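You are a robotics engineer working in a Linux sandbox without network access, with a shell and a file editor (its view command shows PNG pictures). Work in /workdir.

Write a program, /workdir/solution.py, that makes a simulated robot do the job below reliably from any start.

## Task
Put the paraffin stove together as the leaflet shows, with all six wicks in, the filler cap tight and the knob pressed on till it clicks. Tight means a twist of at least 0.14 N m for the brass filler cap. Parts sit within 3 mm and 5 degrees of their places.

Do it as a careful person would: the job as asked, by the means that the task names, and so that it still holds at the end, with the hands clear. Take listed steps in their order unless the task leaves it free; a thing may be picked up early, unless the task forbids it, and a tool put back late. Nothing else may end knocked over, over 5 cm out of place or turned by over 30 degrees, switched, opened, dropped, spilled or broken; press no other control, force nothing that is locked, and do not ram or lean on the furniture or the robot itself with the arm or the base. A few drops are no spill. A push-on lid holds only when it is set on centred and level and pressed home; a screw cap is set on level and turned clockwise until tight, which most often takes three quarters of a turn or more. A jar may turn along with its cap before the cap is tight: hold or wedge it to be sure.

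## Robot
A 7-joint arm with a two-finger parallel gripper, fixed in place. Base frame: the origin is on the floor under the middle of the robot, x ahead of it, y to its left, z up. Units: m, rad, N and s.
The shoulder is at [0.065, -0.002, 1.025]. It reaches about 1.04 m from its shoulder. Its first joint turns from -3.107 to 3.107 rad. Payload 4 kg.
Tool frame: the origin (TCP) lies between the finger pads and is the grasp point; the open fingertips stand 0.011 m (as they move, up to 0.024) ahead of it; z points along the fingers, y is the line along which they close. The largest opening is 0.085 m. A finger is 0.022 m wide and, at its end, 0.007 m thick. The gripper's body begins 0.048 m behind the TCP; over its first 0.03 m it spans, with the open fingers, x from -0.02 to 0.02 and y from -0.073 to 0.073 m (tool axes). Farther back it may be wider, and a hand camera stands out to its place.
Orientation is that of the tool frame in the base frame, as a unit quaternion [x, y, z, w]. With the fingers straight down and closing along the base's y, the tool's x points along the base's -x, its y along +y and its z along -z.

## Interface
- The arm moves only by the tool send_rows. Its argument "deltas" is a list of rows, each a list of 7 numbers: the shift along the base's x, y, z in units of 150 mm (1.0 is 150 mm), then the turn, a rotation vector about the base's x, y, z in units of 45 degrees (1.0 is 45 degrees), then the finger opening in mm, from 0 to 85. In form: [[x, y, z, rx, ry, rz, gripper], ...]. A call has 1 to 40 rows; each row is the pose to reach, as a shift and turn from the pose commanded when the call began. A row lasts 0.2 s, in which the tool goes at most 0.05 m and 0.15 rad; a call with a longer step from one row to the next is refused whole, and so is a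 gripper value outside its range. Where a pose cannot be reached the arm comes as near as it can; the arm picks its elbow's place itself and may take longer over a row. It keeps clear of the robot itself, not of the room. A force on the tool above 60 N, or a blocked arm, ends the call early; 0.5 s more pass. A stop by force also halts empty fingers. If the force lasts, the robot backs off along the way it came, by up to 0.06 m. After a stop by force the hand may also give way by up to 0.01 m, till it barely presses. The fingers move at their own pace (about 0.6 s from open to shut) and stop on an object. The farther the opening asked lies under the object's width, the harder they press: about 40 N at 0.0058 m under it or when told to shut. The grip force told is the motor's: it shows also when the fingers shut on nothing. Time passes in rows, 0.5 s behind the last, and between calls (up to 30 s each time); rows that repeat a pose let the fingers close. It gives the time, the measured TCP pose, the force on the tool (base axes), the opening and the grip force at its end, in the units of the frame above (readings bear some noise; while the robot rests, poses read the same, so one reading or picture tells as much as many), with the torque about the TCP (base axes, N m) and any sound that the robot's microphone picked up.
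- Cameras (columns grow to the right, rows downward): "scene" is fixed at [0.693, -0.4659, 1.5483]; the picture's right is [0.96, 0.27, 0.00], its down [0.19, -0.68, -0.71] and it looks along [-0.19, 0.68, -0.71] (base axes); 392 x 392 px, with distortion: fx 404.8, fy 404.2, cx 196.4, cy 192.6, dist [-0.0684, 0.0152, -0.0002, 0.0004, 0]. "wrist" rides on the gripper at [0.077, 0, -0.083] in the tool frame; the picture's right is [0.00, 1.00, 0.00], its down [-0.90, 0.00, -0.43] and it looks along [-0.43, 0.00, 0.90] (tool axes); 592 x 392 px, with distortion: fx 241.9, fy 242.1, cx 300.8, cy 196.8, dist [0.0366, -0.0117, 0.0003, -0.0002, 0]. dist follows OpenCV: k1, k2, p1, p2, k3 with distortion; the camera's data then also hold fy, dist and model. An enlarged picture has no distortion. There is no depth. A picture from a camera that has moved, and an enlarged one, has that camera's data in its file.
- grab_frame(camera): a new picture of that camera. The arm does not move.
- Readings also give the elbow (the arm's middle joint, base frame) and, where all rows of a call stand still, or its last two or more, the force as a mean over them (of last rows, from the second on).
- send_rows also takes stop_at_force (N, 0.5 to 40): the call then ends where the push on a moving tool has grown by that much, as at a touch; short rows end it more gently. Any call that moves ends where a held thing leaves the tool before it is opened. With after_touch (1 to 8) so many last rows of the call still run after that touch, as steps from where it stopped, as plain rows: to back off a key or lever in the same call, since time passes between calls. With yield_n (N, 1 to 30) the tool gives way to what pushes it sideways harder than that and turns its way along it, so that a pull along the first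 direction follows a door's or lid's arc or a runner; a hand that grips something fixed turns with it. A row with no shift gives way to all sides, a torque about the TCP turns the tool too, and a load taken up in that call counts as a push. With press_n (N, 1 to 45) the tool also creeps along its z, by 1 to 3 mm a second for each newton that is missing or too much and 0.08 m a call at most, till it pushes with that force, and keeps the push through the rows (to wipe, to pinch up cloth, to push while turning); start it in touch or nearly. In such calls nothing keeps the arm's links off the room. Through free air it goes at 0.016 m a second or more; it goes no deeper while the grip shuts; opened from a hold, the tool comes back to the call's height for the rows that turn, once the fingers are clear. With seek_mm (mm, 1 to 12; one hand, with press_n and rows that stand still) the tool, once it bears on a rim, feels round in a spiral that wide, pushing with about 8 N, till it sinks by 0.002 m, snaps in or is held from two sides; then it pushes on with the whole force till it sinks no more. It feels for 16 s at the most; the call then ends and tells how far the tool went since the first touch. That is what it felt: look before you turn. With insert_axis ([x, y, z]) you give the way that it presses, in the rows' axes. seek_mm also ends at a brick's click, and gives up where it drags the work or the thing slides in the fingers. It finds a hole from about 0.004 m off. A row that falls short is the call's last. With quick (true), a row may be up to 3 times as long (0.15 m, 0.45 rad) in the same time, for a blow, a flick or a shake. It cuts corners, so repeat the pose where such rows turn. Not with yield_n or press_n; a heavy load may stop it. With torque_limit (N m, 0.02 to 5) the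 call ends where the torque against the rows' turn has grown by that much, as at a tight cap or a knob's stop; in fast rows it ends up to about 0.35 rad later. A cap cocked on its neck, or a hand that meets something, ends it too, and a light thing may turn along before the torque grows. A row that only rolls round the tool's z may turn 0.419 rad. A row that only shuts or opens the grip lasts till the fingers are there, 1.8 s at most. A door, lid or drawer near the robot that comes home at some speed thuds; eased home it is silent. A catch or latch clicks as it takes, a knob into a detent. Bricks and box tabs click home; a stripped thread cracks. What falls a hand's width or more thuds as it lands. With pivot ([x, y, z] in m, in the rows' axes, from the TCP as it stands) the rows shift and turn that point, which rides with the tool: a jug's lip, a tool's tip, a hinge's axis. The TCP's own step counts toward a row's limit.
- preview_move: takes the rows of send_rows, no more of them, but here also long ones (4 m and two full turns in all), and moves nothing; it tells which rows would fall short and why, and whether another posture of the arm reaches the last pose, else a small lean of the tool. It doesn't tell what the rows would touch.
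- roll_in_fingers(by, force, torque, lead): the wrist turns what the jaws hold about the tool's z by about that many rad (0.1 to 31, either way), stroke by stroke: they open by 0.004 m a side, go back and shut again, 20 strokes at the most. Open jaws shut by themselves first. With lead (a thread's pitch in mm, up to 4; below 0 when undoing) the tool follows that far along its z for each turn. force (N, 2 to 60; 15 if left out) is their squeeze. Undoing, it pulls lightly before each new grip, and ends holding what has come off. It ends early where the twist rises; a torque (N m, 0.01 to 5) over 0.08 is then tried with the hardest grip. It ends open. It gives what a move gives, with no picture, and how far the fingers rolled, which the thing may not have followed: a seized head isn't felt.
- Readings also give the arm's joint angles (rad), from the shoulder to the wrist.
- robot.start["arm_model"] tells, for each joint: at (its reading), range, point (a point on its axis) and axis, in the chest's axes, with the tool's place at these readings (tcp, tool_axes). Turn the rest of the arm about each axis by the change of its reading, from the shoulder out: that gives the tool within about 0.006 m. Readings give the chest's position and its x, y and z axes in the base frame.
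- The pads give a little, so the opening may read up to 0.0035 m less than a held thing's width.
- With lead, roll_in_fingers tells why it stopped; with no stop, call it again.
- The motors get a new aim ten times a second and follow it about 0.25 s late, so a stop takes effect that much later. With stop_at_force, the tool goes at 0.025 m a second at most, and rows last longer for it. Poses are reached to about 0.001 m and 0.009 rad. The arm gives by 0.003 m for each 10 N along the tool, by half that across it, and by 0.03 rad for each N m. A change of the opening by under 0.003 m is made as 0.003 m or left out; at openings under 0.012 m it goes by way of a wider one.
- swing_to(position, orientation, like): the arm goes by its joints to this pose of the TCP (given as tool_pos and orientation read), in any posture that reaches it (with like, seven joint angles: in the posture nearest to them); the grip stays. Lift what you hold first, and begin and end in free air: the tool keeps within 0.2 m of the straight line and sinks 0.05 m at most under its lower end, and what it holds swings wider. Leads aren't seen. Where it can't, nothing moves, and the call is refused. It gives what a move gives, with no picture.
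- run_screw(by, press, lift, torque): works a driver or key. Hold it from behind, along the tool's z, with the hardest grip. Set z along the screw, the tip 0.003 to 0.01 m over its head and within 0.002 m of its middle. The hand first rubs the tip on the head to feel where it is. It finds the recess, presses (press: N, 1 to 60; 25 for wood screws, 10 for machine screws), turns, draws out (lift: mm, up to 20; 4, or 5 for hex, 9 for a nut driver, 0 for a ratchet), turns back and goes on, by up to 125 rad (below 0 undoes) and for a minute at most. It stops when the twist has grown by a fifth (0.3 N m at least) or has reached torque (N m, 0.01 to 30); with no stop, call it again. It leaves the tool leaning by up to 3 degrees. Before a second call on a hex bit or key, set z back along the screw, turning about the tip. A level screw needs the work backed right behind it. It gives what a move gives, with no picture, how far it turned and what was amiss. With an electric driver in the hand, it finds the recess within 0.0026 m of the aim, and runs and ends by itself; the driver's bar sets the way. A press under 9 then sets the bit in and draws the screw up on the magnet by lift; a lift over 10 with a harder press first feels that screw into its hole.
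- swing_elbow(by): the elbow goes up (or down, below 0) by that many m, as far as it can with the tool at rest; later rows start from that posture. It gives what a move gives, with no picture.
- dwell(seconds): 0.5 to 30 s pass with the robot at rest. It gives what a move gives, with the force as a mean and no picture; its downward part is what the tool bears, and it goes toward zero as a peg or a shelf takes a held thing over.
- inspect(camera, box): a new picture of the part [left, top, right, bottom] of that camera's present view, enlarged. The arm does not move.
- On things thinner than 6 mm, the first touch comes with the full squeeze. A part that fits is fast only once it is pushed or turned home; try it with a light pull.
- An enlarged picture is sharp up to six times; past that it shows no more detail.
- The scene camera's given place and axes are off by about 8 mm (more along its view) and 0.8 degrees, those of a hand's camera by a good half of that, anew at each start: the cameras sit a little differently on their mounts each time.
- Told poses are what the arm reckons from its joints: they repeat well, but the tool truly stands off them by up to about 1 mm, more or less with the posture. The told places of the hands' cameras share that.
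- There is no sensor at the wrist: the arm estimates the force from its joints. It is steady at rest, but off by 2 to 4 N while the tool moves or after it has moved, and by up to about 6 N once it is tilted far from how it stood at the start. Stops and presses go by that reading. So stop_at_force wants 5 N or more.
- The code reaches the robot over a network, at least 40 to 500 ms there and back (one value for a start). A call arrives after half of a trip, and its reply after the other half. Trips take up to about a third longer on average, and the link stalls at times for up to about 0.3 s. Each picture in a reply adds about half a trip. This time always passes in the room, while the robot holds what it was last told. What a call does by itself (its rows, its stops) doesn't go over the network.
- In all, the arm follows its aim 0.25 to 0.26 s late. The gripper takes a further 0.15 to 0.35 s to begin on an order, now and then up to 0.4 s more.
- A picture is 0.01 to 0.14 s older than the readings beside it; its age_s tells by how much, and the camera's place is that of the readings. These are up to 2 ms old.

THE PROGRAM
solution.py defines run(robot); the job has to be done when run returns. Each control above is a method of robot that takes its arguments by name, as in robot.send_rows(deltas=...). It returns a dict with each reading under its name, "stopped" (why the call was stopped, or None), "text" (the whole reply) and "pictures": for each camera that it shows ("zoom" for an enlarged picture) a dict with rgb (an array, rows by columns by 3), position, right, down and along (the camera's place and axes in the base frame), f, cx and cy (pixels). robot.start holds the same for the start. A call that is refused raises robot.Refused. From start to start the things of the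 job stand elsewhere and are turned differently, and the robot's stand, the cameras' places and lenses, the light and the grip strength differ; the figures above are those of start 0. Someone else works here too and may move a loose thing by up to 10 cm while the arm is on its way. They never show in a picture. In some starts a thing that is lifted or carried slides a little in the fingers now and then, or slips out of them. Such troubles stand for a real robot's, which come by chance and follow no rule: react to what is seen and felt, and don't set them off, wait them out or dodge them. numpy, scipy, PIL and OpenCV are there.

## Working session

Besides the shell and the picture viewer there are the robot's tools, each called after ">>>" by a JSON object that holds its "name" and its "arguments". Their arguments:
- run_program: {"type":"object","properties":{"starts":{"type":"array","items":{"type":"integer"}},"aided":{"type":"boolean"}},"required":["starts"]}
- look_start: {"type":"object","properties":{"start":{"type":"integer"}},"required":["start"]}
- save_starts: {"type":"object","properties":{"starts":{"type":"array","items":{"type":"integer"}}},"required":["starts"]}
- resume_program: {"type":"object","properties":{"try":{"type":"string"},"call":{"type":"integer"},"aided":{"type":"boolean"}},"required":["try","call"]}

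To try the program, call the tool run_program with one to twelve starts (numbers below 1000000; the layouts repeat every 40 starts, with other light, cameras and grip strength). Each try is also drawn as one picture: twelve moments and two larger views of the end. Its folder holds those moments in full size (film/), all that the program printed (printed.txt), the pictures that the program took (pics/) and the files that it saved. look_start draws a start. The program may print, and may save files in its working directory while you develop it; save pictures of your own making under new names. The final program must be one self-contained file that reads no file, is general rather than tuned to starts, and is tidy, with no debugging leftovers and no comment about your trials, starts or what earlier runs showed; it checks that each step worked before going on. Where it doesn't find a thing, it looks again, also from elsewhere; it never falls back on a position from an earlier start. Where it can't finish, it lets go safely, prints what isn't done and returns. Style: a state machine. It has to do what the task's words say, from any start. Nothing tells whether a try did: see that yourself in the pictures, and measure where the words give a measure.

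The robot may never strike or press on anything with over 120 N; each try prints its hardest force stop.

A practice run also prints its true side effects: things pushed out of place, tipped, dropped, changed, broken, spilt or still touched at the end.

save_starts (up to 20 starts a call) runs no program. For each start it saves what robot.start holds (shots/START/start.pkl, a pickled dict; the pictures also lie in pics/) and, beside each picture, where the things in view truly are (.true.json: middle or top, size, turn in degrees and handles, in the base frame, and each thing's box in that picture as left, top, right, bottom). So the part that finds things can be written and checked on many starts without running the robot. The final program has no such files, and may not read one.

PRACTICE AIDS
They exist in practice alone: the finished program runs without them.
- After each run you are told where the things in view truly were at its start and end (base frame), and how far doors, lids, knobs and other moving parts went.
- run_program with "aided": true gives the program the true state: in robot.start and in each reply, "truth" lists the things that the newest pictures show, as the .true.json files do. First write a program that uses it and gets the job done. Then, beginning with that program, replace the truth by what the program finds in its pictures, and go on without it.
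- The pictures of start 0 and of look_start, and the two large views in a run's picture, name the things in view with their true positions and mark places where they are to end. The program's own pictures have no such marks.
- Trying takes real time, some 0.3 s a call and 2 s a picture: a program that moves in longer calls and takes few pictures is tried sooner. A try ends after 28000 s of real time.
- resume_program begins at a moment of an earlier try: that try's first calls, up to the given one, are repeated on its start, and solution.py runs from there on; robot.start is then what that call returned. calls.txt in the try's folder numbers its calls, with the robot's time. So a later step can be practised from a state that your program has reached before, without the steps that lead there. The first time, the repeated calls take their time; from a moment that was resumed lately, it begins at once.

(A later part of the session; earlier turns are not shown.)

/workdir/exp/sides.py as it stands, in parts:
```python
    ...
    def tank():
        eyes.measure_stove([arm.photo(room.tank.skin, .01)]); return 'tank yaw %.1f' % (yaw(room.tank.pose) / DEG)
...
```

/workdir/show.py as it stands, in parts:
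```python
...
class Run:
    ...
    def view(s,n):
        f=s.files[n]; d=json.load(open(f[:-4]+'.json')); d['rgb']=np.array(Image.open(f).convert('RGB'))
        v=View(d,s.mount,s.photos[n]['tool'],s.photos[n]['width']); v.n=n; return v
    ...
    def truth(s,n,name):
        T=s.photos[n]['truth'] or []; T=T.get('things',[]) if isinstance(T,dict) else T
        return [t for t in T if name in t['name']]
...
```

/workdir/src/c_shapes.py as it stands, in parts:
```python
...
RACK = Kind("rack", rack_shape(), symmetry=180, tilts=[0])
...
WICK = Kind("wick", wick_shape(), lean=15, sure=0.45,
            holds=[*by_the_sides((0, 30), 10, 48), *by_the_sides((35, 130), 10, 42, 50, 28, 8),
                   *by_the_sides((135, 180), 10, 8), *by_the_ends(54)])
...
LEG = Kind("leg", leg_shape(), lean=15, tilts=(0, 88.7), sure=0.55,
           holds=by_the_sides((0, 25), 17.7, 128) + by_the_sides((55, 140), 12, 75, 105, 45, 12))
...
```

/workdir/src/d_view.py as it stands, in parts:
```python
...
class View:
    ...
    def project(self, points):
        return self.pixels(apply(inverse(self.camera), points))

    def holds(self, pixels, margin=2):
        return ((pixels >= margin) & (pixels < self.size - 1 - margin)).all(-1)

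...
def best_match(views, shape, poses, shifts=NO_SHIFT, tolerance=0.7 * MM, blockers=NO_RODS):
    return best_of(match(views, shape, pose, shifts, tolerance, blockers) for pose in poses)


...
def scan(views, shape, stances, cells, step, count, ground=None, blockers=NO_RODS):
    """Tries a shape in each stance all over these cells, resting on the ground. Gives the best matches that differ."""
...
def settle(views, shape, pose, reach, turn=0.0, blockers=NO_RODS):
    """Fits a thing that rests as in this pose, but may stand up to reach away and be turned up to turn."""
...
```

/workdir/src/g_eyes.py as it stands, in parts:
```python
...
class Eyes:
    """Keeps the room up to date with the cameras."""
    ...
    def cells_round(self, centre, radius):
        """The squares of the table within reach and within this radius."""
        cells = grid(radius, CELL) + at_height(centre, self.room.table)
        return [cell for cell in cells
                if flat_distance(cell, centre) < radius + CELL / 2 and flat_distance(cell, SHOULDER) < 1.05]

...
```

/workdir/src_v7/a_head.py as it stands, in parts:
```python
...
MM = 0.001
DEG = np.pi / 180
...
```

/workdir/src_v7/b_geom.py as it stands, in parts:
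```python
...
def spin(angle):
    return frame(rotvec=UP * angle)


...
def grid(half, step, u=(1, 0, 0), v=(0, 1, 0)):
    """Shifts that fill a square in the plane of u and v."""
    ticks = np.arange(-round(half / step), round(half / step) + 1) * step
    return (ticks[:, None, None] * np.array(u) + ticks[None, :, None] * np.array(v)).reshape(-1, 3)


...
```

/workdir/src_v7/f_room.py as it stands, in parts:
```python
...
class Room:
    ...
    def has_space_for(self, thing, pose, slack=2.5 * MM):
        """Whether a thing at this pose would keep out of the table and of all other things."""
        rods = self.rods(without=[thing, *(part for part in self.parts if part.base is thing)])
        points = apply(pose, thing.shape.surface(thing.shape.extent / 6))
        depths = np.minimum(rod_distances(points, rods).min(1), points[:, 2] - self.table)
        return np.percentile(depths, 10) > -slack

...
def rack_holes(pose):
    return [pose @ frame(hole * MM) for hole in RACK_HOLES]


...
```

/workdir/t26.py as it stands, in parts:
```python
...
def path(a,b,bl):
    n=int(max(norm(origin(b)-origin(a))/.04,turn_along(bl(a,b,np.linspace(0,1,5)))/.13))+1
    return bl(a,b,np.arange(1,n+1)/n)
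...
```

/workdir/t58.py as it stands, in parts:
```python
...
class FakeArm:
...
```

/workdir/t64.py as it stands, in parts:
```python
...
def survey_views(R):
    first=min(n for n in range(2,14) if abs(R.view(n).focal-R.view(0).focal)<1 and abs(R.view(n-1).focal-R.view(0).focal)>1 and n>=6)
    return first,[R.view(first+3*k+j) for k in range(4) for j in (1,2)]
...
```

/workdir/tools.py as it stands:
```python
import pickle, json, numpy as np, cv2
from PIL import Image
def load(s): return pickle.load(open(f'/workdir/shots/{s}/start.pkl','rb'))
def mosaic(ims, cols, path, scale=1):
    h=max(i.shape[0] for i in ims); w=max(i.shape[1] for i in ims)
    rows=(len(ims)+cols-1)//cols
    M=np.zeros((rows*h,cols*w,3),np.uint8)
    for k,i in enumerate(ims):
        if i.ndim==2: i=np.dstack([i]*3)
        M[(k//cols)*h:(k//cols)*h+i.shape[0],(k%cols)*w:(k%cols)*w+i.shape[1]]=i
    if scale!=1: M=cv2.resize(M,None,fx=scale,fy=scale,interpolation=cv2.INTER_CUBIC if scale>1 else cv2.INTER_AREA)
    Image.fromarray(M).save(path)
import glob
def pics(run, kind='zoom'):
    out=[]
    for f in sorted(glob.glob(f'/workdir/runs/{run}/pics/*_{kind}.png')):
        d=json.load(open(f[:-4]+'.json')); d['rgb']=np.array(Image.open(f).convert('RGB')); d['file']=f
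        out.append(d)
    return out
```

```bash
cd /workdir && cat src/f_room.py
```

```text
# ---------------------------------------------------------------- the room

class Thing:
    """Something on the table. Its pose is None while it is not known where it is."""

    def __init__(self, kind):
        self.kind, self.shape = kind, kind.shape
        self.pose = None
        self.last_seen = None   # where its middle was when it got lost
        self.base = None        # the tank or rack that it stands in
        self.step = None        # the step on whose seat it sits

    @property
    def rods(self):
        return place_rods(self.pose, self.shape.rods)

    @property
    def skin(self):
        return apply(self.pose, self.shape.skin)

    @property
    def middle(self):
        return apply(self.pose, self.shape.middle)

    def lose(self):
        if self.pose is not None:
            self.last_seen = self.middle
        self.pose = self.base = self.step = None


class Ground:
    """Maps of the table with these things on it: how high they rise, and how far it is from bare table's border."""

    STEP = 2.5 * MM

    def __init__(self, room, things):
        self.table, self.corner = room.table, room.map_points[0, :2]
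        free = cv2.resize(room.free.astype(np.uint8), None, fx=MAP_STEP / self.STEP, fy=MAP_STEP / self.STEP)
        self.heights = np.full(free.shape, room.table, np.float32)
        for thing in things:
            points = apply(thing.pose, thing.shape.surface(0.8 * self.STEP))
            np.maximum.at(self.heights, self._cells(points), points[:, 2])
        bare = (free > 0) & ~ndimage.binary_fill_holes(self.heights > room.table + MM)
        self.clearances = ndimage.distance_transform_edt(bare) * self.STEP
        self.on_table = free > 0

    def _cells(self, points):
        cells = np.clip((points[..., :2] - self.corner) / self.STEP + 0.5, 0, len(self.heights) - 1).astype(int)
        return cells[..., 0], cells[..., 1]

    def lifts(self, points, shifts=NO_SHIFT, heights=None):
        """For each level shift of these points: how far they have to rise to rest on the ground."""
        heights, strides = self.heights if heights is None else heights, (len(self.heights), 1)
        cells, steps = np.transpose(self._cells(points)), np.round(shifts[:, :2] / self.STEP).astype(int)
        under = heights.take((cells @ strides)[:, None] + steps @ strides, mode="clip")
        return (under - points[:, 2:].astype(np.float32)).max(0, initial=-np.inf)

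    @cached_property
    def props(self):
        """How high the ground rises at or just beside each place."""
        return cv2.dilate(self.heights, np.ones((5, 5)))

    def rests(self, underside, pose, shape, shifts, step):
        """Those of the level shifts of a shape at which it has support at both ends, each with the lift onto it."""
        middle = apply(pose, shape.middle)
        shifts = shifts[self.on_table[self._cells(middle + shifts)]]
        lifts = self.lifts(underside, shifts)
        ahead = (underside - middle) @ compass(bearing(axis(pose))) > 0
        for half in (underside[ahead], underside[~ahead]):
            held_up = self.lifts(half, shifts, self.props) > lifts - 2.5 * step
            shifts, lifts = shifts[held_up], lifts[held_up]
        return shifts + np.outer(lifts, UP)

    def clearance(self, points):
        return self.clearances[self._cells(points)]

    def hazard(self, points):
        """How bad it would be if something fell at these places: least on bare table, most beside the table."""
        return np.exp(-self.clearance(points) / 0.03) + 4 * ~self.on_table[self._cells(points)]


MAP_STEP = 0.01


class Room:
    """What is known of the table and the things on it."""

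    def __init__(self):
        self.table = 0.74       # the usual height, till it is measured
        self.tank, self.rack = Thing(TANK), Thing(RACK)
        self.parts = [Thing(step.kind) for step in STEPS]
        self.clutter = NO_RODS  # a fence round all that is not part of the job
        self.map_points = self.free = None

    def known(self, without=()):
        return [t for t in (self.tank, self.rack, *self.parts) if t.pose is not None and t not in without]

    def rods(self, without=()):
        return np.vstack([NO_RODS, *(thing.rods for thing in self.known(without))])

    def obstacles(self, without=()):
        return np.vstack([self.rods(without), self.clutter])

    def ground(self, without=()):
        return Ground(self, self.known(without))

    def relocate(self, thing, pose):
        """Gives a thing a new pose and takes along what stands in it."""
        for part in self.parts:
            if part.base is thing:
                part.pose = pose @ inverse(thing.pose) @ part.pose
        thing.pose = pose

    def seated(self, kind=None):
        return [part for part in self.parts if part.step is not None and kind in (None, part.kind)]

    def loose(self, kind=None):
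        return [part for part in self.parts if part.step is None and kind in (None, part.kind)]

    def open_steps(self, kind=None):
        taken = [part.step for part in self.seated()]
        return [step for step in STEPS if kind in (None, step.kind) and not any(step is other for other in taken)]

    def stove(self):
        """The shape of the tank with all that sits on it, less what lies in the dark at the foot of the chimney."""
        shape = Shape()
        for thing in (self.tank, *self.seated()):
            shape.include(thing.shape, inverse(self.tank.pose) @ thing.pose)
        if self.seated(CHIMNEY):
            shape.edges, shape.paints = (marks[(norm(marks[:, :2]) > 57.5 * MM) | (marks[:, 2] > 130 * MM)]
                                         for marks in (shape.edges, shape.paints))
        return shape

    def seat(self, step):
        """Where the step's part belongs. The pan support goes where the ring truly lies."""
        seat = self.tank.pose @ frame(step.seat * MM)
        for ring in self.seated(RING) if step.kind is PAN else ():
            seat[:2, 3] = ring.pose[:2, 3]
        return seat

    def is_on_seat(self, pose, step):
        seat, symmetry = self.seat(step), step.kind.symmetry
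        off = origin(pose) - origin(seat)
        off[2] -= np.clip(off[2], -step.sink * MM, 0)
        return (norm(off) < 2.6 * MM and tilt_of(pose) < 4 * DEG
                and (not symmetry or abs(wrap(yaw(pose) - yaw(seat), symmetry)) < 4 * DEG))

    def empty_holes(self):
        """The poses of things that would stand in the rack's empty holes."""
        holes = [] if self.rack.pose is None else rack_holes(self.rack.pose)
        return [hole for hole in holes if all(flat_distance(origin(hole), origin(part.pose)) > 0.015
                                              for part in self.parts if part.base is self.rack)]

    def nests_for(self, kind):
        """The poses of a part of this kind on each free seat and in each empty hole."""
        seats = [moved(self.seat(step), -UP * sunk * MM) for step in self.open_steps(kind) for sunk in {0, step.sink}]
        return seats + (self.empty_holes() if kind in (WICK, LEG) else [])

    def has_space_for(self, thing, pose, slack=2.5 * MM):
        """Whether a thing at this pose would keep out of the table and of all other things."""
        rods = self.rods(without=[thing, *(part for part in self.parts if part.base is thing)])
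        points = apply(pose, thing.shape.surface(thing.shape.extent / 6))
        depths = np.minimum(rod_distances(points, rods).min(1), points[:, 2] - self.table)
        return np.percentile(depths, 10) > -slack

    def map_clutter(self, views):
        """Fences off whatever else stands on the table, as high as the pictures allow it to be."""
        levels = np.arange(0, 0.31, 0.02)
        points = grid(0.7, MAP_STEP) + at_height(origin(self.tank.pose), self.table)
        square = (round(len(points) ** 0.5),) * 2
        rods = self.rods()
        columns = columns_over(rods)
        spans = norm(points[:, None, :2] - columns[:, :2])
        gaps = (spans - columns[:, 2]).min(1)
        seeds = points[(gaps > 0.012) & (gaps < 0.024)]
        empty, seen = np.zeros((len(levels), len(points)), bool), np.zeros(len(points), bool)
        for view in views:
            visible = seeds[view.unhidden(seeds, rods)]
            bare = view.region_of(visible[view.looks("grey", visible)])
            red, _, blue = cv2.split(view.smooth)
            low = cv2.erode((red > 1.75 * blue + 5).astype(np.uint8), np.ones((3, 3))) > 0
            for k, level in enumerate(levels):
                pixels = view.project(points + UP * level)
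                inside = np.nonzero(view.holds(pixels))[0]
                inside = inside[view.unhidden(points[inside] + UP * level, NO_RODS if k else rods)]
                across, down = pixels[inside].astype(int).T
                empty[k, inside] |= bare[down, across] | (low[down, across] & (k > 0))
                seen[inside] |= k == 0
        shadows = (spans - 1.25 * columns[:, 2]).min(1) < 0.022
        free = (empty[0] | shadows).reshape(square)
        taken = ndimage.binary_opening(seen.reshape(square) & ~free, np.ones((3, 3)))
        fence = np.nonzero((taken & ndimage.binary_dilation(free, iterations=3)).ravel())[0]
        toward_robot = points[fence] + np.linspace(0.03, 0.3, 28)[:, None, None] * unit(SHOULDER - points[fence])
        cells = np.clip((toward_robot - points[0])[..., :2] / MAP_STEP, 0, square[0] - 1).round().astype(int)
        fence = fence[empty[0].reshape(square)[cells[..., 0], cells[..., 1]].any(0)]
        heights = np.where(empty.any(0), levels[empty.argmax(0)], levels[-1])
        self.clutter = np.array([[*points[k], *UP, heights[k], 0, MAP_STEP / 2] for k in fence]).reshape(-1, 9)
        bare = ndimage.binary_opening(empty[0].reshape(square), np.ones((2, 2))) | (gaps < 0).reshape(square)
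        outline = cv2.convexHull(cv2.findNonZero(bare.astype(np.uint8)))
        within = cv2.fillConvexPoly(np.zeros(square, np.uint8), outline, 1) > 0
        self.map_points, self.free = points, ndimage.binary_closing(free, np.ones((3, 3))) & within


def rack_holes(pose):
    return [pose @ frame(hole * MM) for hole in RACK_HOLES]


# ---------------------------------------------------------------- ways through the room

def crowding(balls, rods, table):
    """A cost that grows as these balls come near the rods or the table, and steeply once they would touch."""
    rods = rods[norm(rods[:, :2] - balls[0, :2]) < 0.27 + rods[:, 8] + rods[:, 6] * norm(rods[:, 3:5])]
    radii = balls[:, 3] / MM
    to_rods = rod_distances(balls[:, :3], rods).min(1, initial=1) / MM - radii
    to_table = np.where(radii > 6, (balls[:, 2] - table) / MM - radii, np.inf)
    nearness = np.maximum(1 - np.minimum(to_rods, to_table) / (7 + 0.6 * radii), 0).max()
    return 3 * nearness ** 2 + np.clip(max((np.maximum(radii / 4, 1) - to_rods).max(), 1 - to_table.min()), 0, 30)


def lift_needed(balls, columns, floor, margin):
    """How far these balls have to rise to be over the floor, and to pass over the columns with this margin."""
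    columns = columns[norm(columns[:, :2] - balls[0, :2]) < 0.35 + columns[:, 2]]
    aside = norm(balls[:, None, :2] - columns[:, :2]) - columns[:, 2]
    room = (balls[:, 3:] + margin) ** 2 - np.maximum(aside, 0) ** 2
    rise = columns[:, 3] + np.sqrt(np.maximum(room, 0)) - balls[:, 2:3]
    return max((floor + balls[:, 3] - balls[:, 2]).max(), rise[room > 0].max(initial=-np.inf))


def arch_over(heights, spacing):
    """Heights, at least those given, that rise once and sink once and are nowhere very steep."""
    apart = abs(np.subtract.outer(*[np.arange(len(heights))] * 2))
    raised = (heights - 1.5 * spacing * np.maximum(apart - 1, 0)).max(1)
    return np.minimum(np.maximum.accumulate(raised), np.maximum.accumulate(raised[::-1])[::-1])


def route(start, goal, balls, columns, table, spacing, ground=None):
    """Tool poses that lead from above the start, over everything, to above the goal.

    Given the ground, the way keeps the last ball, which stands for the load, over bare table where it can.
    """
    travel = (origin(goal) - origin(start))[:2]
    length = max(norm(travel), 0.2 * turn_along(blend(start, goal, np.linspace(0, 1, 5))))
    shares = np.linspace(0, 1, int(length / spacing) + 2)
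    straight = blend(start, goal, shares)
    aside = compass(bearing(travel) + np.pi / 2) * min(0.3 * norm(travel), 0.1)
    lowest = balls[place_balls(start, balls)[:, 2].argmin(), :3]
    choices = []
    for early, late in sorted(product(range(-2, 3), repeat=2), key=norm):
        bows = 3 * shares * (1 - shares) * (early * (1 - shares) + late * shares)
        poses = [moved(pose, aside * bow) for pose, bow in zip(straight, bows)]
        heights = np.array([pose[2, 3] + lift_needed(place_balls(pose, balls), columns, table + 0.035, 0.012)
                            for pose in poses])
        heights[[0, -1]] = np.maximum(heights[[0, -1]], (start[2, 3], goal[2, 3]))
        poses = [within_reach(moved(pose, UP * (z - pose[2, 3])), lowest)
                 for pose, z in zip(poses, arch_over(heights, spacing))]
        path = np.array([apply(pose, balls[-1, :3]) for pose in (start, *poses, goal)])
        hazard = ground.hazard(path[1:]) * (0.5 + 10 * (path[1:, 2] - table)) if ground else 0
        cost = (norm(np.diff(path, axis=0)) * (0.5 + hazard)).sum()
        out_of_reach = sum(np.isinf(strain(pose)) for pose in poses[1:])
        choices.append((cost + out_of_reach, poses))
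        if not ground and not out_of_reach and heights.max() < table + 0.38:
            break
    return min(choices, key=lambda choice: choice[0])[1]


def viewpoint(point, distance, heading, arm, room, slant=16 * DEG):
    """A tool pose from which the wrist camera looks down on a point, clear of the fingers, with about this heading."""
    sight_line = apply(frame(rotvec=(0, -12 * DEG, 0)), UP)
    rods, balls, choices = room.obstacles(), hand_balls(arm.opening), []
    for turn, pitch, extra in product(np.arange(-90, 91, 15) * DEG, np.arange(0, 51, 8) * DEG, (0, 0.06, 0.12)):
        tool = hand_down((0, 0, 0), heading + turn, pitch)
        tool = moved(tool, point - apply(tool, origin(arm.camera_in_tool) + sight_line * (distance + extra)))
        choices.append((strain(tool) + 1.5 * abs(turn) + 3 * abs(pitch - slant) + 12 * extra, tool))
    cost, tool = cheapest(choices, lambda pose: 3 * crowding(place_balls(pose, balls + (0, 0, 0, 0.02)), rods, 0))
    if np.isinf(cost):
        raise Trouble("there is no place to look from")
    return tool


def cheapest(choices, surcharge, bound=np.inf):
    """Of these pairs of a cost and a choice, the one that is cheapest with its surcharge, if it is under the bound."""
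    best = (bound, None)
    for cost, choice in sorted(choices, key=lambda pair: pair[0]):
        if cost >= best[0]:
            break
        best = min(best, (cost + surcharge(choice), choice), key=lambda pair: pair[0])
    return best


# ---------------------------------------------------------------- how to grip a part, and where to take it

OPEN_BY, RELEASE_BY = 14 * MM, 9 * MM   # how much wider than a part the jaws are on the way to it, and on leaving it
STEEPEST = 56 * DEG                     # between the fingers and the vertical

# held: the part's pose in the tool's frame once the jaws are shut. Grips of one family hold the part alike.
Grip = namedtuple("Grip", "tool held width opening family")
Setting = namedtuple("Setting", "tool on_seat")


def turns_by(period):
    return np.arange(0, 2 * np.pi - 1e-6, period or 15 * DEG)


def resting(shape, rotvec):
    """The shape, turned, with its middle over the origin and its lowest point level with it."""
    pose = frame(rotvec=rotvec) @ frame(-shape.middle)
    return moved(pose, -UP * apply(pose, shape.skin)[:, 2].min())


def finger_corners(width, spare):
    """Points at the fingertips, in the tool's frame, while the jaws close on this width from so much wider."""
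    return np.array([(x, side * (width / 2 + gap), fingertip(width)) for x in (-0.011, 0, 0.011) for side in (-1, 1)
                     for gap in (2 * MM, spare / 2, spare / 2 + 6 * MM)])


class Planner:
    """Finds how to take a part to its seat or, failing that, to a place from where it can be taken there."""

    def __init__(self, room, part, step, failed, detours):
        self.room, self.part, self.kind, self.failed, self.detours = room, part, part.kind, failed, detours
        self.rods, self.ground = room.obstacles(without=[part]), room.ground(without=[part])
        lifts = range(0, step.drop + 1, 7) if step else []
        self.seats = [(0.05 * lift, moved(room.seat(step), UP * lift * MM)) for lift in lifts]

    def crowding(self, tool, opening):
        """How crowded the hand is at a pose and on the way by which it comes there."""
        balls = hand_balls(opening)
        balls = place_balls(tool, np.vstack([balls, balls[::2] - (0, 0, 0.03, 0)]))
        return crowding(balls, self.rods, self.room.table)

    def awkwardness(self, tool):
        """What a pose costs the arm, and more if one like it has gone wrong."""
        alike = [other for other in self.failed
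                 if norm(origin(other) - origin(tool)) < 0.04 and turn_along([tool, other]) < 0.5]
        return strain(tool) + min(strain(drawn_back(tool, 0.04)), 3) + 2 * len(alike)

    def hands_on(self, pose, hold, leans):
        """For each way to take a hold from above: its lean and turn, the tool's pose, and the part's in the tool."""
        if not self.kind.symmetry and tilt_of(pose) > 3 * DEG:
            pose = pose @ spin(bearing(pose[2]))
        contact = np.multiply(hold.contact, MM)
        slew = turned(np.eye(4), np.multiply(hold.slew, DEG), contact)
        for lean in leans:
            if hold.leans[0] <= abs(lean) <= hold.leans[1]:
                own = frame(contact, (hold.roll * DEG, 0, 0)) @ hand_down((0, 0, 0), 0, lean * DEG)
                own = own @ frame(UP * (GRIP_DEPTH - fingertip(hold.width * MM)))
                for turn in turns_by(self.kind.grip_turn):
                    tool = pose @ spin(turn) @ slew @ own
                    if -tool[2, 2] > np.cos(STEEPEST):
                        yield lean, turn, tool, inverse(spin(turn) @ own)

    def grips(self, pose, leans=range(-175, 181, 5), spares=(OPEN_BY, OPEN_BY / 2)):
        """Ways to grip the part at a pose, each with what it costs in itself."""
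        kind = self.kind
        for (number, hold), spare in product(enumerate(kind.holds), spares):
            width = hold.width * MM
            corners = finger_corners(width, spare)
            for lean, turn, tool, held in self.hands_on(pose, hold, leans):
                lift = max(self.ground.lifts(apply(tool, corners))[0] + np.clip(width / 8, MM, 2.5 * MM), 0)
                if lift < (6 + 6.5 * np.sin(tilt_of(tool))) * MM:
                    cost = hold.cost + 3 * (spare < OPEN_BY) + 0.02 * abs(lean - kind.lean / DEG)
                    cost += 0.1 * lift / MM + 3 * abs(tool[2, 1]) * (lift > 0)
                    family = (lean, number, turn if kind.symmetry else 0, round(lift / 0.004))
                    grip = Grip(moved(tool, UP * lift), moved(held, -tool[2, :3] * lift), width, width + spare, family)
                    yield cost + self.awkwardness(grip.tool), grip

    def free_spots(self, count):
        """Places on bare table near the part and in easy reach, each with a cost."""
        points = self.room.map_points
        costs = (40 * np.maximum(self.kind.shape.extent + 0.06 - self.ground.clearance(points), 0)
                 + norm((points - self.part.middle)[:, :2])
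                 + 15 * np.maximum(abs(norm((points - SHOULDER)[:, :2]) - 0.54) - 0.08, 0))
        for _ in range(count):
            spot = points[costs.argmin()]
            yield costs.min(), spot
            costs[norm(points - spot) < 0.07] = np.inf

    @cached_property
    def resting_places(self):
        """Poses on bare table, each with a cost that includes that of a grip which takes the part on from there."""
        shape, best = self.kind.shape, []
        for tilt in self.kind.tilts[self.kind is LEG:]:
            places, quarters = [], round(tilt / 90)
            for (cost, spot), turn in product(self.free_spots(14), turns_by(30 * DEG) if quarters == 1 else [0.0]):
                pose = moved(resting(shape, compass(turn) * tilt * DEG), spot)
                if self.ground.clearance(apply(pose, shape.skin)).min() > 0.012:
                    grips = list(self.grips(pose, ([0, 15], [45, 55], [135])[quarters], [OPEN_BY]))
                    cost += cheapest(grips, lambda grip: 1.5 * self.crowding(grip.tool, grip.opening), 12)[0]
                    places.append((cost + (4, 7, 22)[quarters] + 3 * self.detours, pose))
            best += sorted(places, key=lambda place: place[0])[:30 if quarters == 1 else 3]
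        return best

    def setting_among(self, goals, held, width, on_seat, bound):
        best, corners = (bound, None), finger_corners(width, RELEASE_BY)
        for cost, pose in sorted(goals, key=lambda goal: goal[0]):
            if cost < best[0]:
                choices = []
                for tool in [pose @ spin(turn) @ inverse(held) for turn in turns_by(self.kind.symmetry)]:
                    if -tool[2, 2] > np.cos(STEEPEST):
                        fall = max(self.room.table - 1.5 * MM - apply(tool, corners)[:, 2].min(), 0)
                        tool, backward = moved(tool, UP * fall), on_seat * max(-pitch_of(tool) / DEG - 5, 0)
                        choices.append((cost + self.awkwardness(tool) + fall / MM + 0.15 * backward,
                                        Setting(tool, on_seat)))
                found = cheapest(choices, lambda setting: self.crowding(setting.tool, width + RELEASE_BY), best[0])
                best = found if found[1] else best
        return best

    def best_setting(self, held, width, bound=np.inf, aside=False):
        """The cost of setting down a part that is held so, and how to do it; on bare table if it is to go aside."""
        direct = self.setting_among([] if aside else self.seats, held, width, True, bound)
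        detour = self.setting_among(self.resting_places if direct[0] > 4 else [], held, width, False, direct[0])
        return detour if detour[1] else direct

    def best_grip(self):
        """The cost of the best grip with what follows from it, and the grip."""
        settings = {}

        def surcharge(grip):
            cost = self.crowding(grip.tool, grip.opening)
            if cost < 10 and grip.family not in settings:
                settings[grip.family] = self.best_setting(grip.held, grip.width, 40)[0]
            return 1.5 * cost + settings[grip.family] if cost < 10 else np.inf

        poses = [self.part.pose] + [self.kind.shape.flipped(self.part.pose)] * self.kind.reversible
        return cheapest([choice for pose in poses for choice in self.grips(pose)], surcharge, 40)

    def shoves(self):
        """Pairs of tool poses between which the shut fingers push the part toward more room, each with a cost."""
        points, corners = apply(self.part.pose, self.kind.shape.surface(4 * MM)), finger_corners(0, 0)
        rods = self.rods[rod_distances(self.part.middle, self.rods) < self.kind.shape.extent + 0.08]

        def gaps(shift):
            return rod_distances(points + shift, rods).min(1, initial=0.03)

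        for ahead, length in product(circle(24), (0.015, 0.035)):
            if min(gaps(ahead * length * share).min() for share in (0.3, 0.6, 1)) < min(gaps(0).min(), 0) - 2 * MM:
                continue
            gain = gaps(ahead * length).mean() - gaps(0).mean()
            cost = self.ground.hazard(self.part.middle + ahead * (length + 0.02)) - 400 * gain
            struck = points[abs((points - self.part.middle) @ np.cross(UP, ahead)) < 7 * MM]
            rear = self.part.middle + ahead * ((struck - self.part.middle) @ ahead).min()
            for heading, lean in product(turns_by(90 * DEG) + bearing(ahead), grid(15 * DEG, 15 * DEG)):
                tool = frame(rear, lean) @ hand_down((0, 0, 0), heading) @ frame(-UP * fingertip(0))
                tips = apply(tool, corners)
                back = ahead * ((rear - tips) @ ahead).min()
                shifts = np.linspace(back - ahead * 5 * MM, back + ahead * length, 8)
                lift = max(self.ground.lifts(tips, shifts).max(), points[:, 2].min() - tips[:, 2].min()) + 2 * MM
                if rear[2] + lift < struck[:, 2].max() - 3 * MM:
                    tools = [moved(tool, shift + UP * lift) for shift in shifts[[0, -1]]]
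                    yield cost + 3 * norm(lean) + self.awkwardness(tools[0]), tools

    def best_shove(self):
        def surcharge(tools):
            cost = max(self.crowding(tool, 0) for tool in blend(*tools, np.linspace(0, 1, 5)))
            return cost if cost < 7 else np.inf

        return cheapest(self.shoves(), surcharge, 12)[1]
```

```bash
cd /workdir && cat t58.py; cat dev.py; ls runs; ls runs/029*89* | head -20; cat exp/hooks.py
```

```text
from show import *
import t57, dev
KK=dev.KK=[300]
class FakeArm:
    def __init__(s,R): s.R=R; s.mount=R.mount; s.queue=[]; s.opening=.085
    def set_opening(s,o): pass
    def photo(s,*a):
        v=s.R.view(s.queue.pop(0)); s.tool=v.tool; s.width=v.width; return v
def recal(R):
    room,_=R.room([e for e in R.log if 'snap' in e][0]['snap'])
    arm=FakeArm(R); E=Eyes(arm,room); E.look_at=lambda *a,**k:None
    first=min(n for n in range(2,14) if abs(R.view(n).focal-R.view(0).focal)<1 and abs(R.view(n-1).focal-R.view(0).focal)>1 and n>=6)
    R.mount.offset=np.eye(4)
    new=abs(R.view(first-5).focal-R.view(0).focal)<1
    arm.queue=[first-5 if new else first-6]+list(range(first-4,first)); ok=E.calibrate()
    return ok,(0,0),room,first,0
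def stove_err(R,table):
    out=[]
    for e in [e for e in R.log if e['what']=='measure_stove' and len(e['views'])==2][::5]:
        room,part=R.room(e['snap']); dz=table-room.table; room.table=table
        for t in (room.tank,room.rack,*room.parts):
            if t.pose is not None: t.pose[2,3]+=dz
        E=Eyes(FakeArm(R),room); tr=R.truth(e['views'][0],'stove tank')
        if not tr: continue
        f=E.stove_near(room.tank.pose,[R.view(n) for n in e['views']],4*MM)
        d=(np.array(tr[0]['centre'])-apply(f.pose,TANK.shape.middle))*1e3
        if norm(d)<5: out.append([*d[:2],f.score])
    return np.array(out)
def held_score(R):
    out=[]
    for e in [e for e in R.log if e['what']=='measure_held'][::3]:
        room,part=R.room(e['snap']); v=R.view(e['views'][0]); pose=v.tool@e['args'][0]
        pads=v.tool@frame(UP*(fingertip(v.width)-GRIP_DEPTH),(0,-pitch_of(v.tool),0))
        out.append(fit([v],part.shape,pose,(1.5,0.2,1,1.5,2,1.5),pads).score)
    return np.mean(out)
if __name__=='__main__':
  KK[0]=float(sys.argv[2]); A=[]
  for d in sorted(glob.glob('runs/'+sys.argv[1]+'_start*')):
    run=d.split('/')[-1]
    try: R=Run(run)
    except Exception: continue
    old=R.mount.offset.copy(); old_room,_=R.room([e for e in R.log if 'snap' in e][0]['snap'])
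    s0=stove_err(R,old_room.table); h0=held_score(R)
    ok,dbg,room,first,t=recal(R)
    s1=stove_err(R,room.table); h1=held_score(R)
    m=t57.meas(R.view(first)); rms=lambda s: np.sqrt((s[:,:2]**2).sum(1).mean())
    A.append([rms(s0),rms(s1),s0[:,2].mean(),s1[:,2].mean(),h0,h1,(old_room.table-.74)*1e3,(room.table-.74)*1e3])
    print(run,ok,'%.2f %.2f'%dbg,np.array(A[-1]),'rot',rotvec_of(R.mount.offset)/DEG,'res y %.2f z %.2f'%((m[0]+m[1]+m[4]+m[5])/4,(m[2]+m[6])/2))
  np.set_printoptions(precision=3); print(np.mean(A,0),np.std(A,0))
import sys,glob,time; sys.path.insert(0,'/workdir')
for f in sorted(glob.glob('/workdir/src/*.py')): exec(compile(open(f).read(),f,'exec'))
from tools import *
np.set_printoptions(precision=2,suppress=True,linewidth=170)
def mkview(d,mount):
    T=np.eye(4); T[:3,:3]=d['R']; T[:3,3]=d['p']
    return View(d,mount,T,d['w'])
def draw(v,items,s=1,blockers=NO_RODS,im=None):
    if im is None: im=cv2.resize(v.rgb,None,fx=s,fy=s,interpolation=cv2.INTER_CUBIC)
    for shape,pose in items:
        local=v.edges_of(shape,pose,blockers).local
        for u in v.pixels(local):
            if abs(u).max()<5000: cv2.circle(im,tuple(int(a) for a in np.round((u+.5)*s-.5)),1,(255,0,255),-1)
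    return im
002_start1
003_start0
004_start0
005_start0
006_start9
007_start9
008_start9
009_start9
010_start9
011_start9
012_start0
013_start0
013_start1
013_start2
013_start3
013_start4
013_start5
013_start6
013_start7
013_start8
013_start9
014_start9
015_start9
016_start2
016_start3
016_start9
017_start0
017_start2
017_start3
017_start9
018_start0
018_start3
018_start4
018_start5
018_start9
019_start11
019_start13
019_start6
019_start7
020_start0
020_start1
020_start2
020_start3
021_start0
021_start1
021_start3
021_start4
021_start5
021_start6
021_start7
021_start8
022_start0
022_start1
023_start0
023_start1
024_start10
024_start12
024_start14
024_start15
025_start10
025_start11
025_start12
025_start13
025_start14
025_start9
026_start16
026_start17
026_start18
026_start19
027_start42
027_start45
027_start47
027_start51
027_start53
027_start58
028_start80
028_start81
028_start82
028_start83
028_start84
028_start85
028_start86
028_start87
028_start88
028_start95
028_start96
028_start97
029_start124
029_start131
029_start134
029_start89
029_start90
029_start91
029_start92
029_start93
029_start94
029_start96
029_start98
029_start99
calls.txt
film
film.png
log.pkl
pics
printed.txt
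solution.py


# ======== development hooks
import pickle, time, functools, sys
np.set_printoptions(precision=1, suppress=True, linewidth=200)
DEV = dict(job=None, n=0, log=[], photos=[], t0=time.process_time(), clock=0, calls=0, drop=None, drops={}, skip=False, rng=np.random.default_rng(1))
def _pose_txt(p):
    if p is None: return 'None'
    j = DEV['job']; z = j.room.table
    return '(%.1f %.1f %.1f) tilt %.1f dir %.0f yaw %.1f' % (p[0,3]*1e3, p[1,3]*1e3, (p[2,3]-z)*1e3, tilt_of(p)/DEG, bearing(axis(p))/DEG, yaw(p)/DEG)
def _snap(job):
    r = job.room; T = [r.tank, r.rack, *r.parts]
    return dict(mount=job.arm.mount.offset, table=r.table, opening=job.arm.opening, tool=job.arm.tool, width=job.arm.width, done=job.steps_done, part=T.index(job.part) if job.part in T else None,
        things=[(None if t.pose is None else t.pose.copy(), T.index(t.base) if t.base else None, [s is t.step for s in STEPS].index(True) if t.step else None) for t in T])
def _state(name):
    f = getattr(Job, name)
    @functools.wraps(f)
    def g(self, *a):
        DEV['job'] = self
        print('>>', name, self.step.kind.name if self.steps_done < len(STEPS) else '', 't=%.0f cpu=%.0f call=%d' % (DEV['clock'], time.process_time()-DEV['t0'], DEV['calls']))
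        if name in ('choose_part', 'approach'): DEV['log'].append(dict(what=name, snap=_snap(self), call=DEV['calls']))
        return f(self, *a)
    setattr(Job, name, g)
for _n in 'find_tank survey choose_part search approach make_room shove take_hold carry line_up lower let_go set_down press_knob tighten_cap recover give_up finish'.split(): _state(_n)
_read0 = Arm._read
def _read(self, r):
    DEV['clock'] = r.get('clock', 0); DEV['q'] = r.get('joint angles')
    extra = [l for l in r.get('text','').split('\n') if l and l.split(':')[0] not in ('clock','tool_pos','orientation','wrist_force','moment','gripper_width','grasp_force','joint angles','elbow','chest position','chest axes','mean force') and 'joints allow' not in l]
    if r.get('stopped') or r.get('heard') or ('out of reach' in r.get('text','') and 'short by' in r['text']):
        print('   !!', (r.get('stopped') or '').replace('the force on the tool changed by as much as was asked; the commanded pose now lies on the row\'s line, as far along as the tool got','TOUCH'), '|', r.get('heard'), '| F', np.array(r['wrist_force']), 'w %.1f' % (r['gripper_width']*1e3), 'tcp', np.array(r['tool_pos'])*1e3, 'q', np.array(r['joint angles']), [e[:190] for e in extra if not e.startswith(('stopped','heard','stops so'))])
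    return _read0(self, r)
Arm._read = _read
_photo0 = Arm.photo
def _photo(self, *a, **k):
    v = _photo0(self, *a, **k); v.n = DEV['n']; DEV['n'] += 1; DEV['photos'].append(dict(tool=v.tool, width=v.width, truth=DEV.get('truth'), clock=DEV['clock'], tag=DEV.get('tag')))
    return v
Arm.photo = _photo
TN = {'knob':'red wick knob','filler cap':'brass filler cap','wick':'cotton wick','inner sleeve':'inner burner sleeve','outer sleeve':'outer burner sleeve','chimney':'green chimney','leg':'stove leg','top ring':'black top ring','pan support':'pan support','tank':'stove tank'}
def _true(kind, pose):
    T = DEV.get('truth') or []
    T = T.get('things', []) if isinstance(T, dict) else T
    L = [t for t in T if t['name'] == TN[kind.name]]
    if not L or pose is None: return ''
    c = apply(pose, kind.shape.middle)
    t = min(L, key=lambda t: norm(t['centre'] - c))
    return '| T-e %s tilt %s yaw %s' % ((t['centre'] - c) * 1e3, t['tilt'], t['yaw'])
def _keep(name, *results):
    f = globals()[name]
    def g(*a, **k):
        r = f(*a, **k); DEV.setdefault('r_' + name, []).append(r); return r
    globals()[name] = g
_keep('fit'); _keep('settle')
def _eye(name, report):
    f = getattr(Eyes, name)
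    def g(self, *a, **k):
        job = DEV['job']; snap = _snap(job); n0 = DEV['n']; DEV['r_fit'] = []; DEV['r_settle'] = []; t0 = time.process_time()
        r = f(self, *a, **k)
        ns = [v.n for v in a[1]] if name == 'locate' else list(range(n0, DEV['n']))
        print('     ', name, 'v', ns, report(self, r, *a))
        DEV['log'].append(dict(what=name, snap=snap, after=_snap(job), views=ns, args=[x for x in a if isinstance(x, np.ndarray)], result=tuple(r) if isinstance(r, Match) else r, call=DEV['calls']))
        return r
    setattr(Eyes, name, g)
_eye('measure_loose', lambda e, r, p: 'score %.2f %s %s' % (DEV['r_settle'][-1].score, _pose_txt(DEV['r_settle'][-1].pose), _true(p.kind, DEV['r_settle'][-1].pose)))
_eye('measure_stove', lambda e, r, *a: 'scores %s %s %s' % (' '.join('%.2f' % m.score for m in DEV['r_settle']), _pose_txt(e.room.tank.pose), _true(TANK, e.room.tank.pose)))
_eye('measure_held', lambda e, r, p, h: '%s %s change %s %.1fdeg w %.1f %s' % (' '.join('%.2f/%.0f' % (m.score, m.merit) for m in DEV['r_fit'][:3]), 'SLID' * int(r[1]), (origin(e.arm.tool @ r[0]) - origin(e.arm.tool @ h)) * 1e3, turn_along([r[0], h]) / DEG, e.arm.width * 1e3, _true(p.kind, e.arm.tool @ r[0])))
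_eye('measure_seated', lambda e, r, p, *a: '%s score %.2f off %s tilt %.1f yaw %.1f %s' % (' '.join('%.2f/%.0f' % (m.score, m.merit) for m in DEV['r_fit']), r.score, (origin(r.pose) - origin(e.room.seat(DEV['job'].step))) * 1e3, tilt_of(r.pose) / DEG, wrap(yaw(r.pose) - yaw(e.room.tank.pose), p.kind.symmetry or 1e-3) / DEG, _true(p.kind, r.pose)))
_eye('locate', lambda e, r, p, *a: 'candidates %d cpu %.0f' % (len(r), time.process_time() - DEV['t0']))
_eye('confirm', lambda e, r, p, *a: 'LOCATE %s score %.2f size %.0f %s %s' % (p.kind.name, r.score, r.size, _pose_txt(r.pose), _true(p.kind, r.pose)))
def _tool_txt(t): return 'rel %.0f pitch %.0f roll %.0f' % (wrap(heading_of(t)-azimuth_of(origin(t)))/DEG, pitch_of(t)/DEG, np.arcsin(t[2,1])/DEG)
_bg0 = Planner.best_grip
def _bg(self):
    c, g = _bg0(self)
    if g is not None: print('      grip cost %.2f' % c, g.family, _tool_txt(g.tool), 'crowd %.1f' % self.crowding(g.tool, g.opening), 'open %.0f' % ((g.opening - g.width) * 1e3), _pose_txt(self.part.pose))
    return c, g
Planner.best_grip = _bg
_bs0 = Planner.best_setting
def _bs(self, held, width, bound=np.inf, aside=False):
    c, s = _bs0(self, held, width, bound, aside)
    if s is not None and np.isinf(bound): print('      setting cost %.2f' % c, 'seat' if s.on_seat else 'ASIDE', _tool_txt(s.tool), _pose_txt(s.tool @ held))
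    return c, s
Planner.best_setting = _bs
_sh0 = Planner.best_shove
def _sh(self):
    t = _sh0(self)
    if t is not None: print('      SHOVE', _tool_txt(t[0]), origin(t[0]) * 1e3, (origin(t[1]) - origin(t[0])) * 1e3)
    return t
Planner.best_shove = _sh
_route0 = route
def route(start, goal, balls, columns, table, spacing, ground=None):
    way = _route0(start, goal, balls, columns, table, spacing, ground)
    job = DEV['job']
    if ground:
        DEV['log'].append(dict(what='route', snap=_snap(job), way=np.array(way), load=balls[-1], goal=goal))
        key = job.steps_done
        if DEV['drops'].get(key, 0) > 0:
            pts = [origin(start) + UP * h for h in np.arange(0, way[0][2,3] - start[2,3], .016)] + [origin(p) for p in way]
            pts = [p for p in pts if p[2] > start[2,3] + 0.05] or pts[-1:]
            DEV['drop'] = pts[DEV['rng'].integers(len(pts))]
    return way
_send0 = Arm._send
def _send(self, poses, **o):
    if DEV['drop'] is not None and self.holding:
        hit = [k for k, p in enumerate(poses) if norm(origin(p) - DEV['drop']) < 0.016]
        if hit:
            k = max(hit[0] - 1, 0); poses = (poses + poses[-1:] * 3)[:k + 4][:40]; DEV['drop'] = None; DEV['drops'][DEV['job'].steps_done] -= 1
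            rows = [[*(origin(p) - origin(self.aim)) / 0.15, *rotvec_of(p @ inverse(self.aim)) / (np.pi / 4), 0 if i < k else min(self.width * 1e3 + 14, 85)] for i, p in enumerate(poses)]
            self.holding = False; self._read(self.robot.send_rows(deltas=np.array(rows).tolist())); self._read(self.robot.dwell(seconds=.6)); self.opening = self.width
            print('   DROPPED on purpose at', origin(self.tool) * 1e3); raise Slipped('dropped on purpose')
    return _send0(self, poses, **o)
Arm._send = _send
class _Counter:
    def __init__(s, r): s._r = r
    def __getattr__(s, n):
        a = getattr(s._r, n)
        if n in ('Refused', 'start'): return a
        def f(**k):
            DEV['calls'] += 1
            r = a(**k)
            if r.get('truth') is not None: DEV['truth'] = r['truth']
            return r
        return f
_give0 = Job.give_up
def _give(self):
    if not DEV['skip'] or self.part is None or self.step.kind in (RING, PAN): return _give0(self)
    if self.step.kind is LEG: STEPS[14:] = []
    if self.waiting: self.part = self.waiting
    print('SKIPPING', self.step.kind.name); _give0(self)
    if self.arm.holding: self.release()
    self.part.lose(); self.part.kind = RACK; self.steps_done += 1
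    return self.choose_part
Job.give_up = _give
def run(robot):
    try:
        job = Job(_Counter(robot)); DEV['job'] = job
        DEV['rng'] = np.random.default_rng(int(abs(robot.start['tool_pos'][0]) * 1e6) + DEV.get('seed', 0))
        job.run()
    except Exception:
        import traceback; traceback.print_exc(file=sys.stdout); print('CRASH')
    finally:
        r = job.room
        pickle.dump(dict(log=DEV['log'], photos=DEV['photos'], clutter=r.clutter, free=r.free, map_points=r.map_points, cam=job.arm.camera_in_tool), open('log.pkl', 'wb'))
        print(' ' * 3000)
```

```bash
cd /workdir && cat show.py && cat > t65.py <<'EOF'
from t64 import *
import pickle
from multiprocessing import Pool
def one(run):
    try: R=Run(run)
    except Exception as e: return None
    try:
        room,_=R.room([e for e in R.log if 'snap' in e][0]['snap'])
        for t in (room.rack,*room.parts): t.pose=None; t.base=None
        first,close=survey_views(R); E=Eyes(FakeArm(R),room)
        tr=[t for n in range(first,first+12) for t in R.truth(n,'wick rack')] 
        cells=[cell for cell in E.cells_round(room.tank.middle,0.7) if any(view.holds(view.project(cell),-40) for view in close)]
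        stances=[spin(turn) for turn in np.arange(0,np.pi,10*DEG)]
        rough=[o.pose for o in scan(close,RACK.shape,stances,cells,5*MM,20)]
        found=[settle(close,RACK.shape,p,8*MM,6*DEG) for p in [p for p in rough if room.has_space_for(room.rack,p,6*MM)][:8]]
        out=[]
        for f in found:
            cs=[best_match(close,kind.shape,[h],grid(2*MM,MM)).score for h in rack_holes(f.pose) for kind in (WICK,LEG)]
            out.append((f.score,f.size,f.merit,np.reshape(cs,(-1,2)),f.pose,room.has_space_for(room.rack,f.pose)))
        return run,tr[:1],out
    except Exception as e:
        import traceback; traceback.print_exc(); return None
if __name__=='__main__':
    runs=[d.split('/')[-1] for p in ('025','026','027','028','029') for d in sorted(glob.glob('runs/'+p+'_start*'))]
    with Pool(2) as P: res=P.map(one,runs,1)
    pickle.dump(res,open('tmp/racks.pkl','wb'))
EOF
python - <<'EOF'
import sys; sys.path.insert(0,'/workdir')
from t64 import *
R=Run('029_start89')
T=R.photos[12]['truth']; T=T.get('things',[]) if isinstance(T,dict) else T
print({t['name'] for t in T})
EOF
grep -n "RACK" src/c_shapes.py; grep -n "def clearest" -A8 src/d_view.py; grep -n "class Match" -A22 src/d_view.py
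```

```text
"""show.py run [view numbers, suffix - for no overlay]: overlays the logged room"""
from dev import *
class Run:
    def __init__(s,run):
        s.dir=f'/workdir/runs/{run}' if '_' in run else glob.glob(f'/workdir/runs/{run}*')[0]
        s.files=sorted(glob.glob(s.dir+'/pics/*_zoom.png'),key=lambda f:int(f.split('/')[-1].split('_')[0])); s.d=pickle.load(open(s.dir+'/log.pkl','rb')); s.log=s.d['log']; s.photos=s.d['photos']
        s.mount=Mount(); s.mount.offset=[e for e in s.log if 'snap' in e][-1]['snap']['mount']
    def view(s,n):
        f=s.files[n]; d=json.load(open(f[:-4]+'.json')); d['rgb']=np.array(Image.open(f).convert('RGB'))
        v=View(d,s.mount,s.photos[n]['tool'],s.photos[n]['width']); v.n=n; return v
    def entry(s,n): return [e for e in s.log if n in e.get('views',())][-1]
    def room(s,snap):
        r=Room(); r.table=snap['table']; r.clutter=s.d['clutter']; r.free=s.d['free']; r.map_points=s.d['map_points']; T=[r.tank,r.rack,*r.parts]
        for t,(p,b,st) in zip(T,snap['things']): t.pose=None if p is None else p.copy(); t.base=None if b is None else T[b]; t.step=None if st is None else STEPS[st]
        return r,(None if snap['part'] is None else T[snap['part']])
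    def truth(s,n,name):
        T=s.photos[n]['truth'] or []; T=T.get('things',[]) if isinstance(T,dict) else T
        return [t for t in T if name in t['name']]
    def result(s,n):
        e=s.entry(n); room,part=s.room(e['after']); w=e['what']
        if w=='measure_stove': return room.stove(),room.tank.pose,room.rods(without=[room.tank,*room.seated()])
        if w=='measure_held': return part.shape,e['snap']['tool']@(e['result'][0] if isinstance(e['result'],tuple) else e['result']),NO_RODS
        if w=='measure_loose': return part.shape,part.pose,room.rods(without=[part])
        return part.shape,e['result'][2],room.rods(without=[part])
if __name__=='__main__':
    R=Run(sys.argv[1]); ims=[]
    for a in sys.argv[2:]:
        n=int(a.rstrip('-')); v=R.view(n)
        if a.endswith('-'): ims.append(v.rgb.copy())
        else: sh,p,b=R.result(n); ims.append(draw(v,[(sh,p)],blockers=b))
        cv2.putText(ims[-1],a,(5,20),0,.6,(255,255,0),2)
    mosaic(ims,2 if len(ims)<=4 else 3,'/workdir/tmp/show.png',1 if len(ims)<=4 else .8)
{'pan support', 'black top ring', 'cotton wick', 'brass filler cap', 'stove tank', 'outer burner sleeve', 'stove leg', 'inner burner sleeve', 'green chimney'}
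157:RACK_HOLES = [np.array([x, y, 5.0]) for x in range(-84, 85, 42) for y in (-22, 22)]
299:RACK = Kind("rack", rack_shape(), symmetry=180, tilts=[0])
217:def clearest(matches):
218-    return max(matches, key=lambda found: found.score, default=NO_MATCH)
219-
220-
221-def match_among(views, shape, pose, trials, tolerance, blockers):
222-    """The best of these trial poses, which all lie near a pose."""
223-    edge, paint = np.zeros((2, len(trials))), np.zeros((2, len(trials)))
224-    middles = trials[:, :3, :3] @ shape.middle + trials[:, :3, 3]
225-    box = np.array(list(product(*zip(middles.min(0) - shape.extent, middles.max(0) + shape.extent))))
198:class Match(namedtuple("Match", "score size pose")):
199-    """A pose of a shape, the share of its edges and colours that the pictures confirm, and how much of it shows."""
200-
201-    @property
202-    def merit(self):
203-        return (self.score - 0.1) * self.size
204-
205-    def beats(self, other):
206-        """Whether it explains the pictures clearly better than a match that is likelier in itself."""
207-        return self.merit > 1.2 * other.merit + 5 and self.score > other.score + 0.15
208-
209-
210-NO_MATCH = Match(0, 0, None)
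211-
212-
213-def best_of(matches):
214-    return max(matches, key=lambda found: found.merit, default=NO_MATCH)
215-
216-
217-def clearest(matches):
218-    return max(matches, key=lambda found: found.score, default=NO_MATCH)
219-
220-
```

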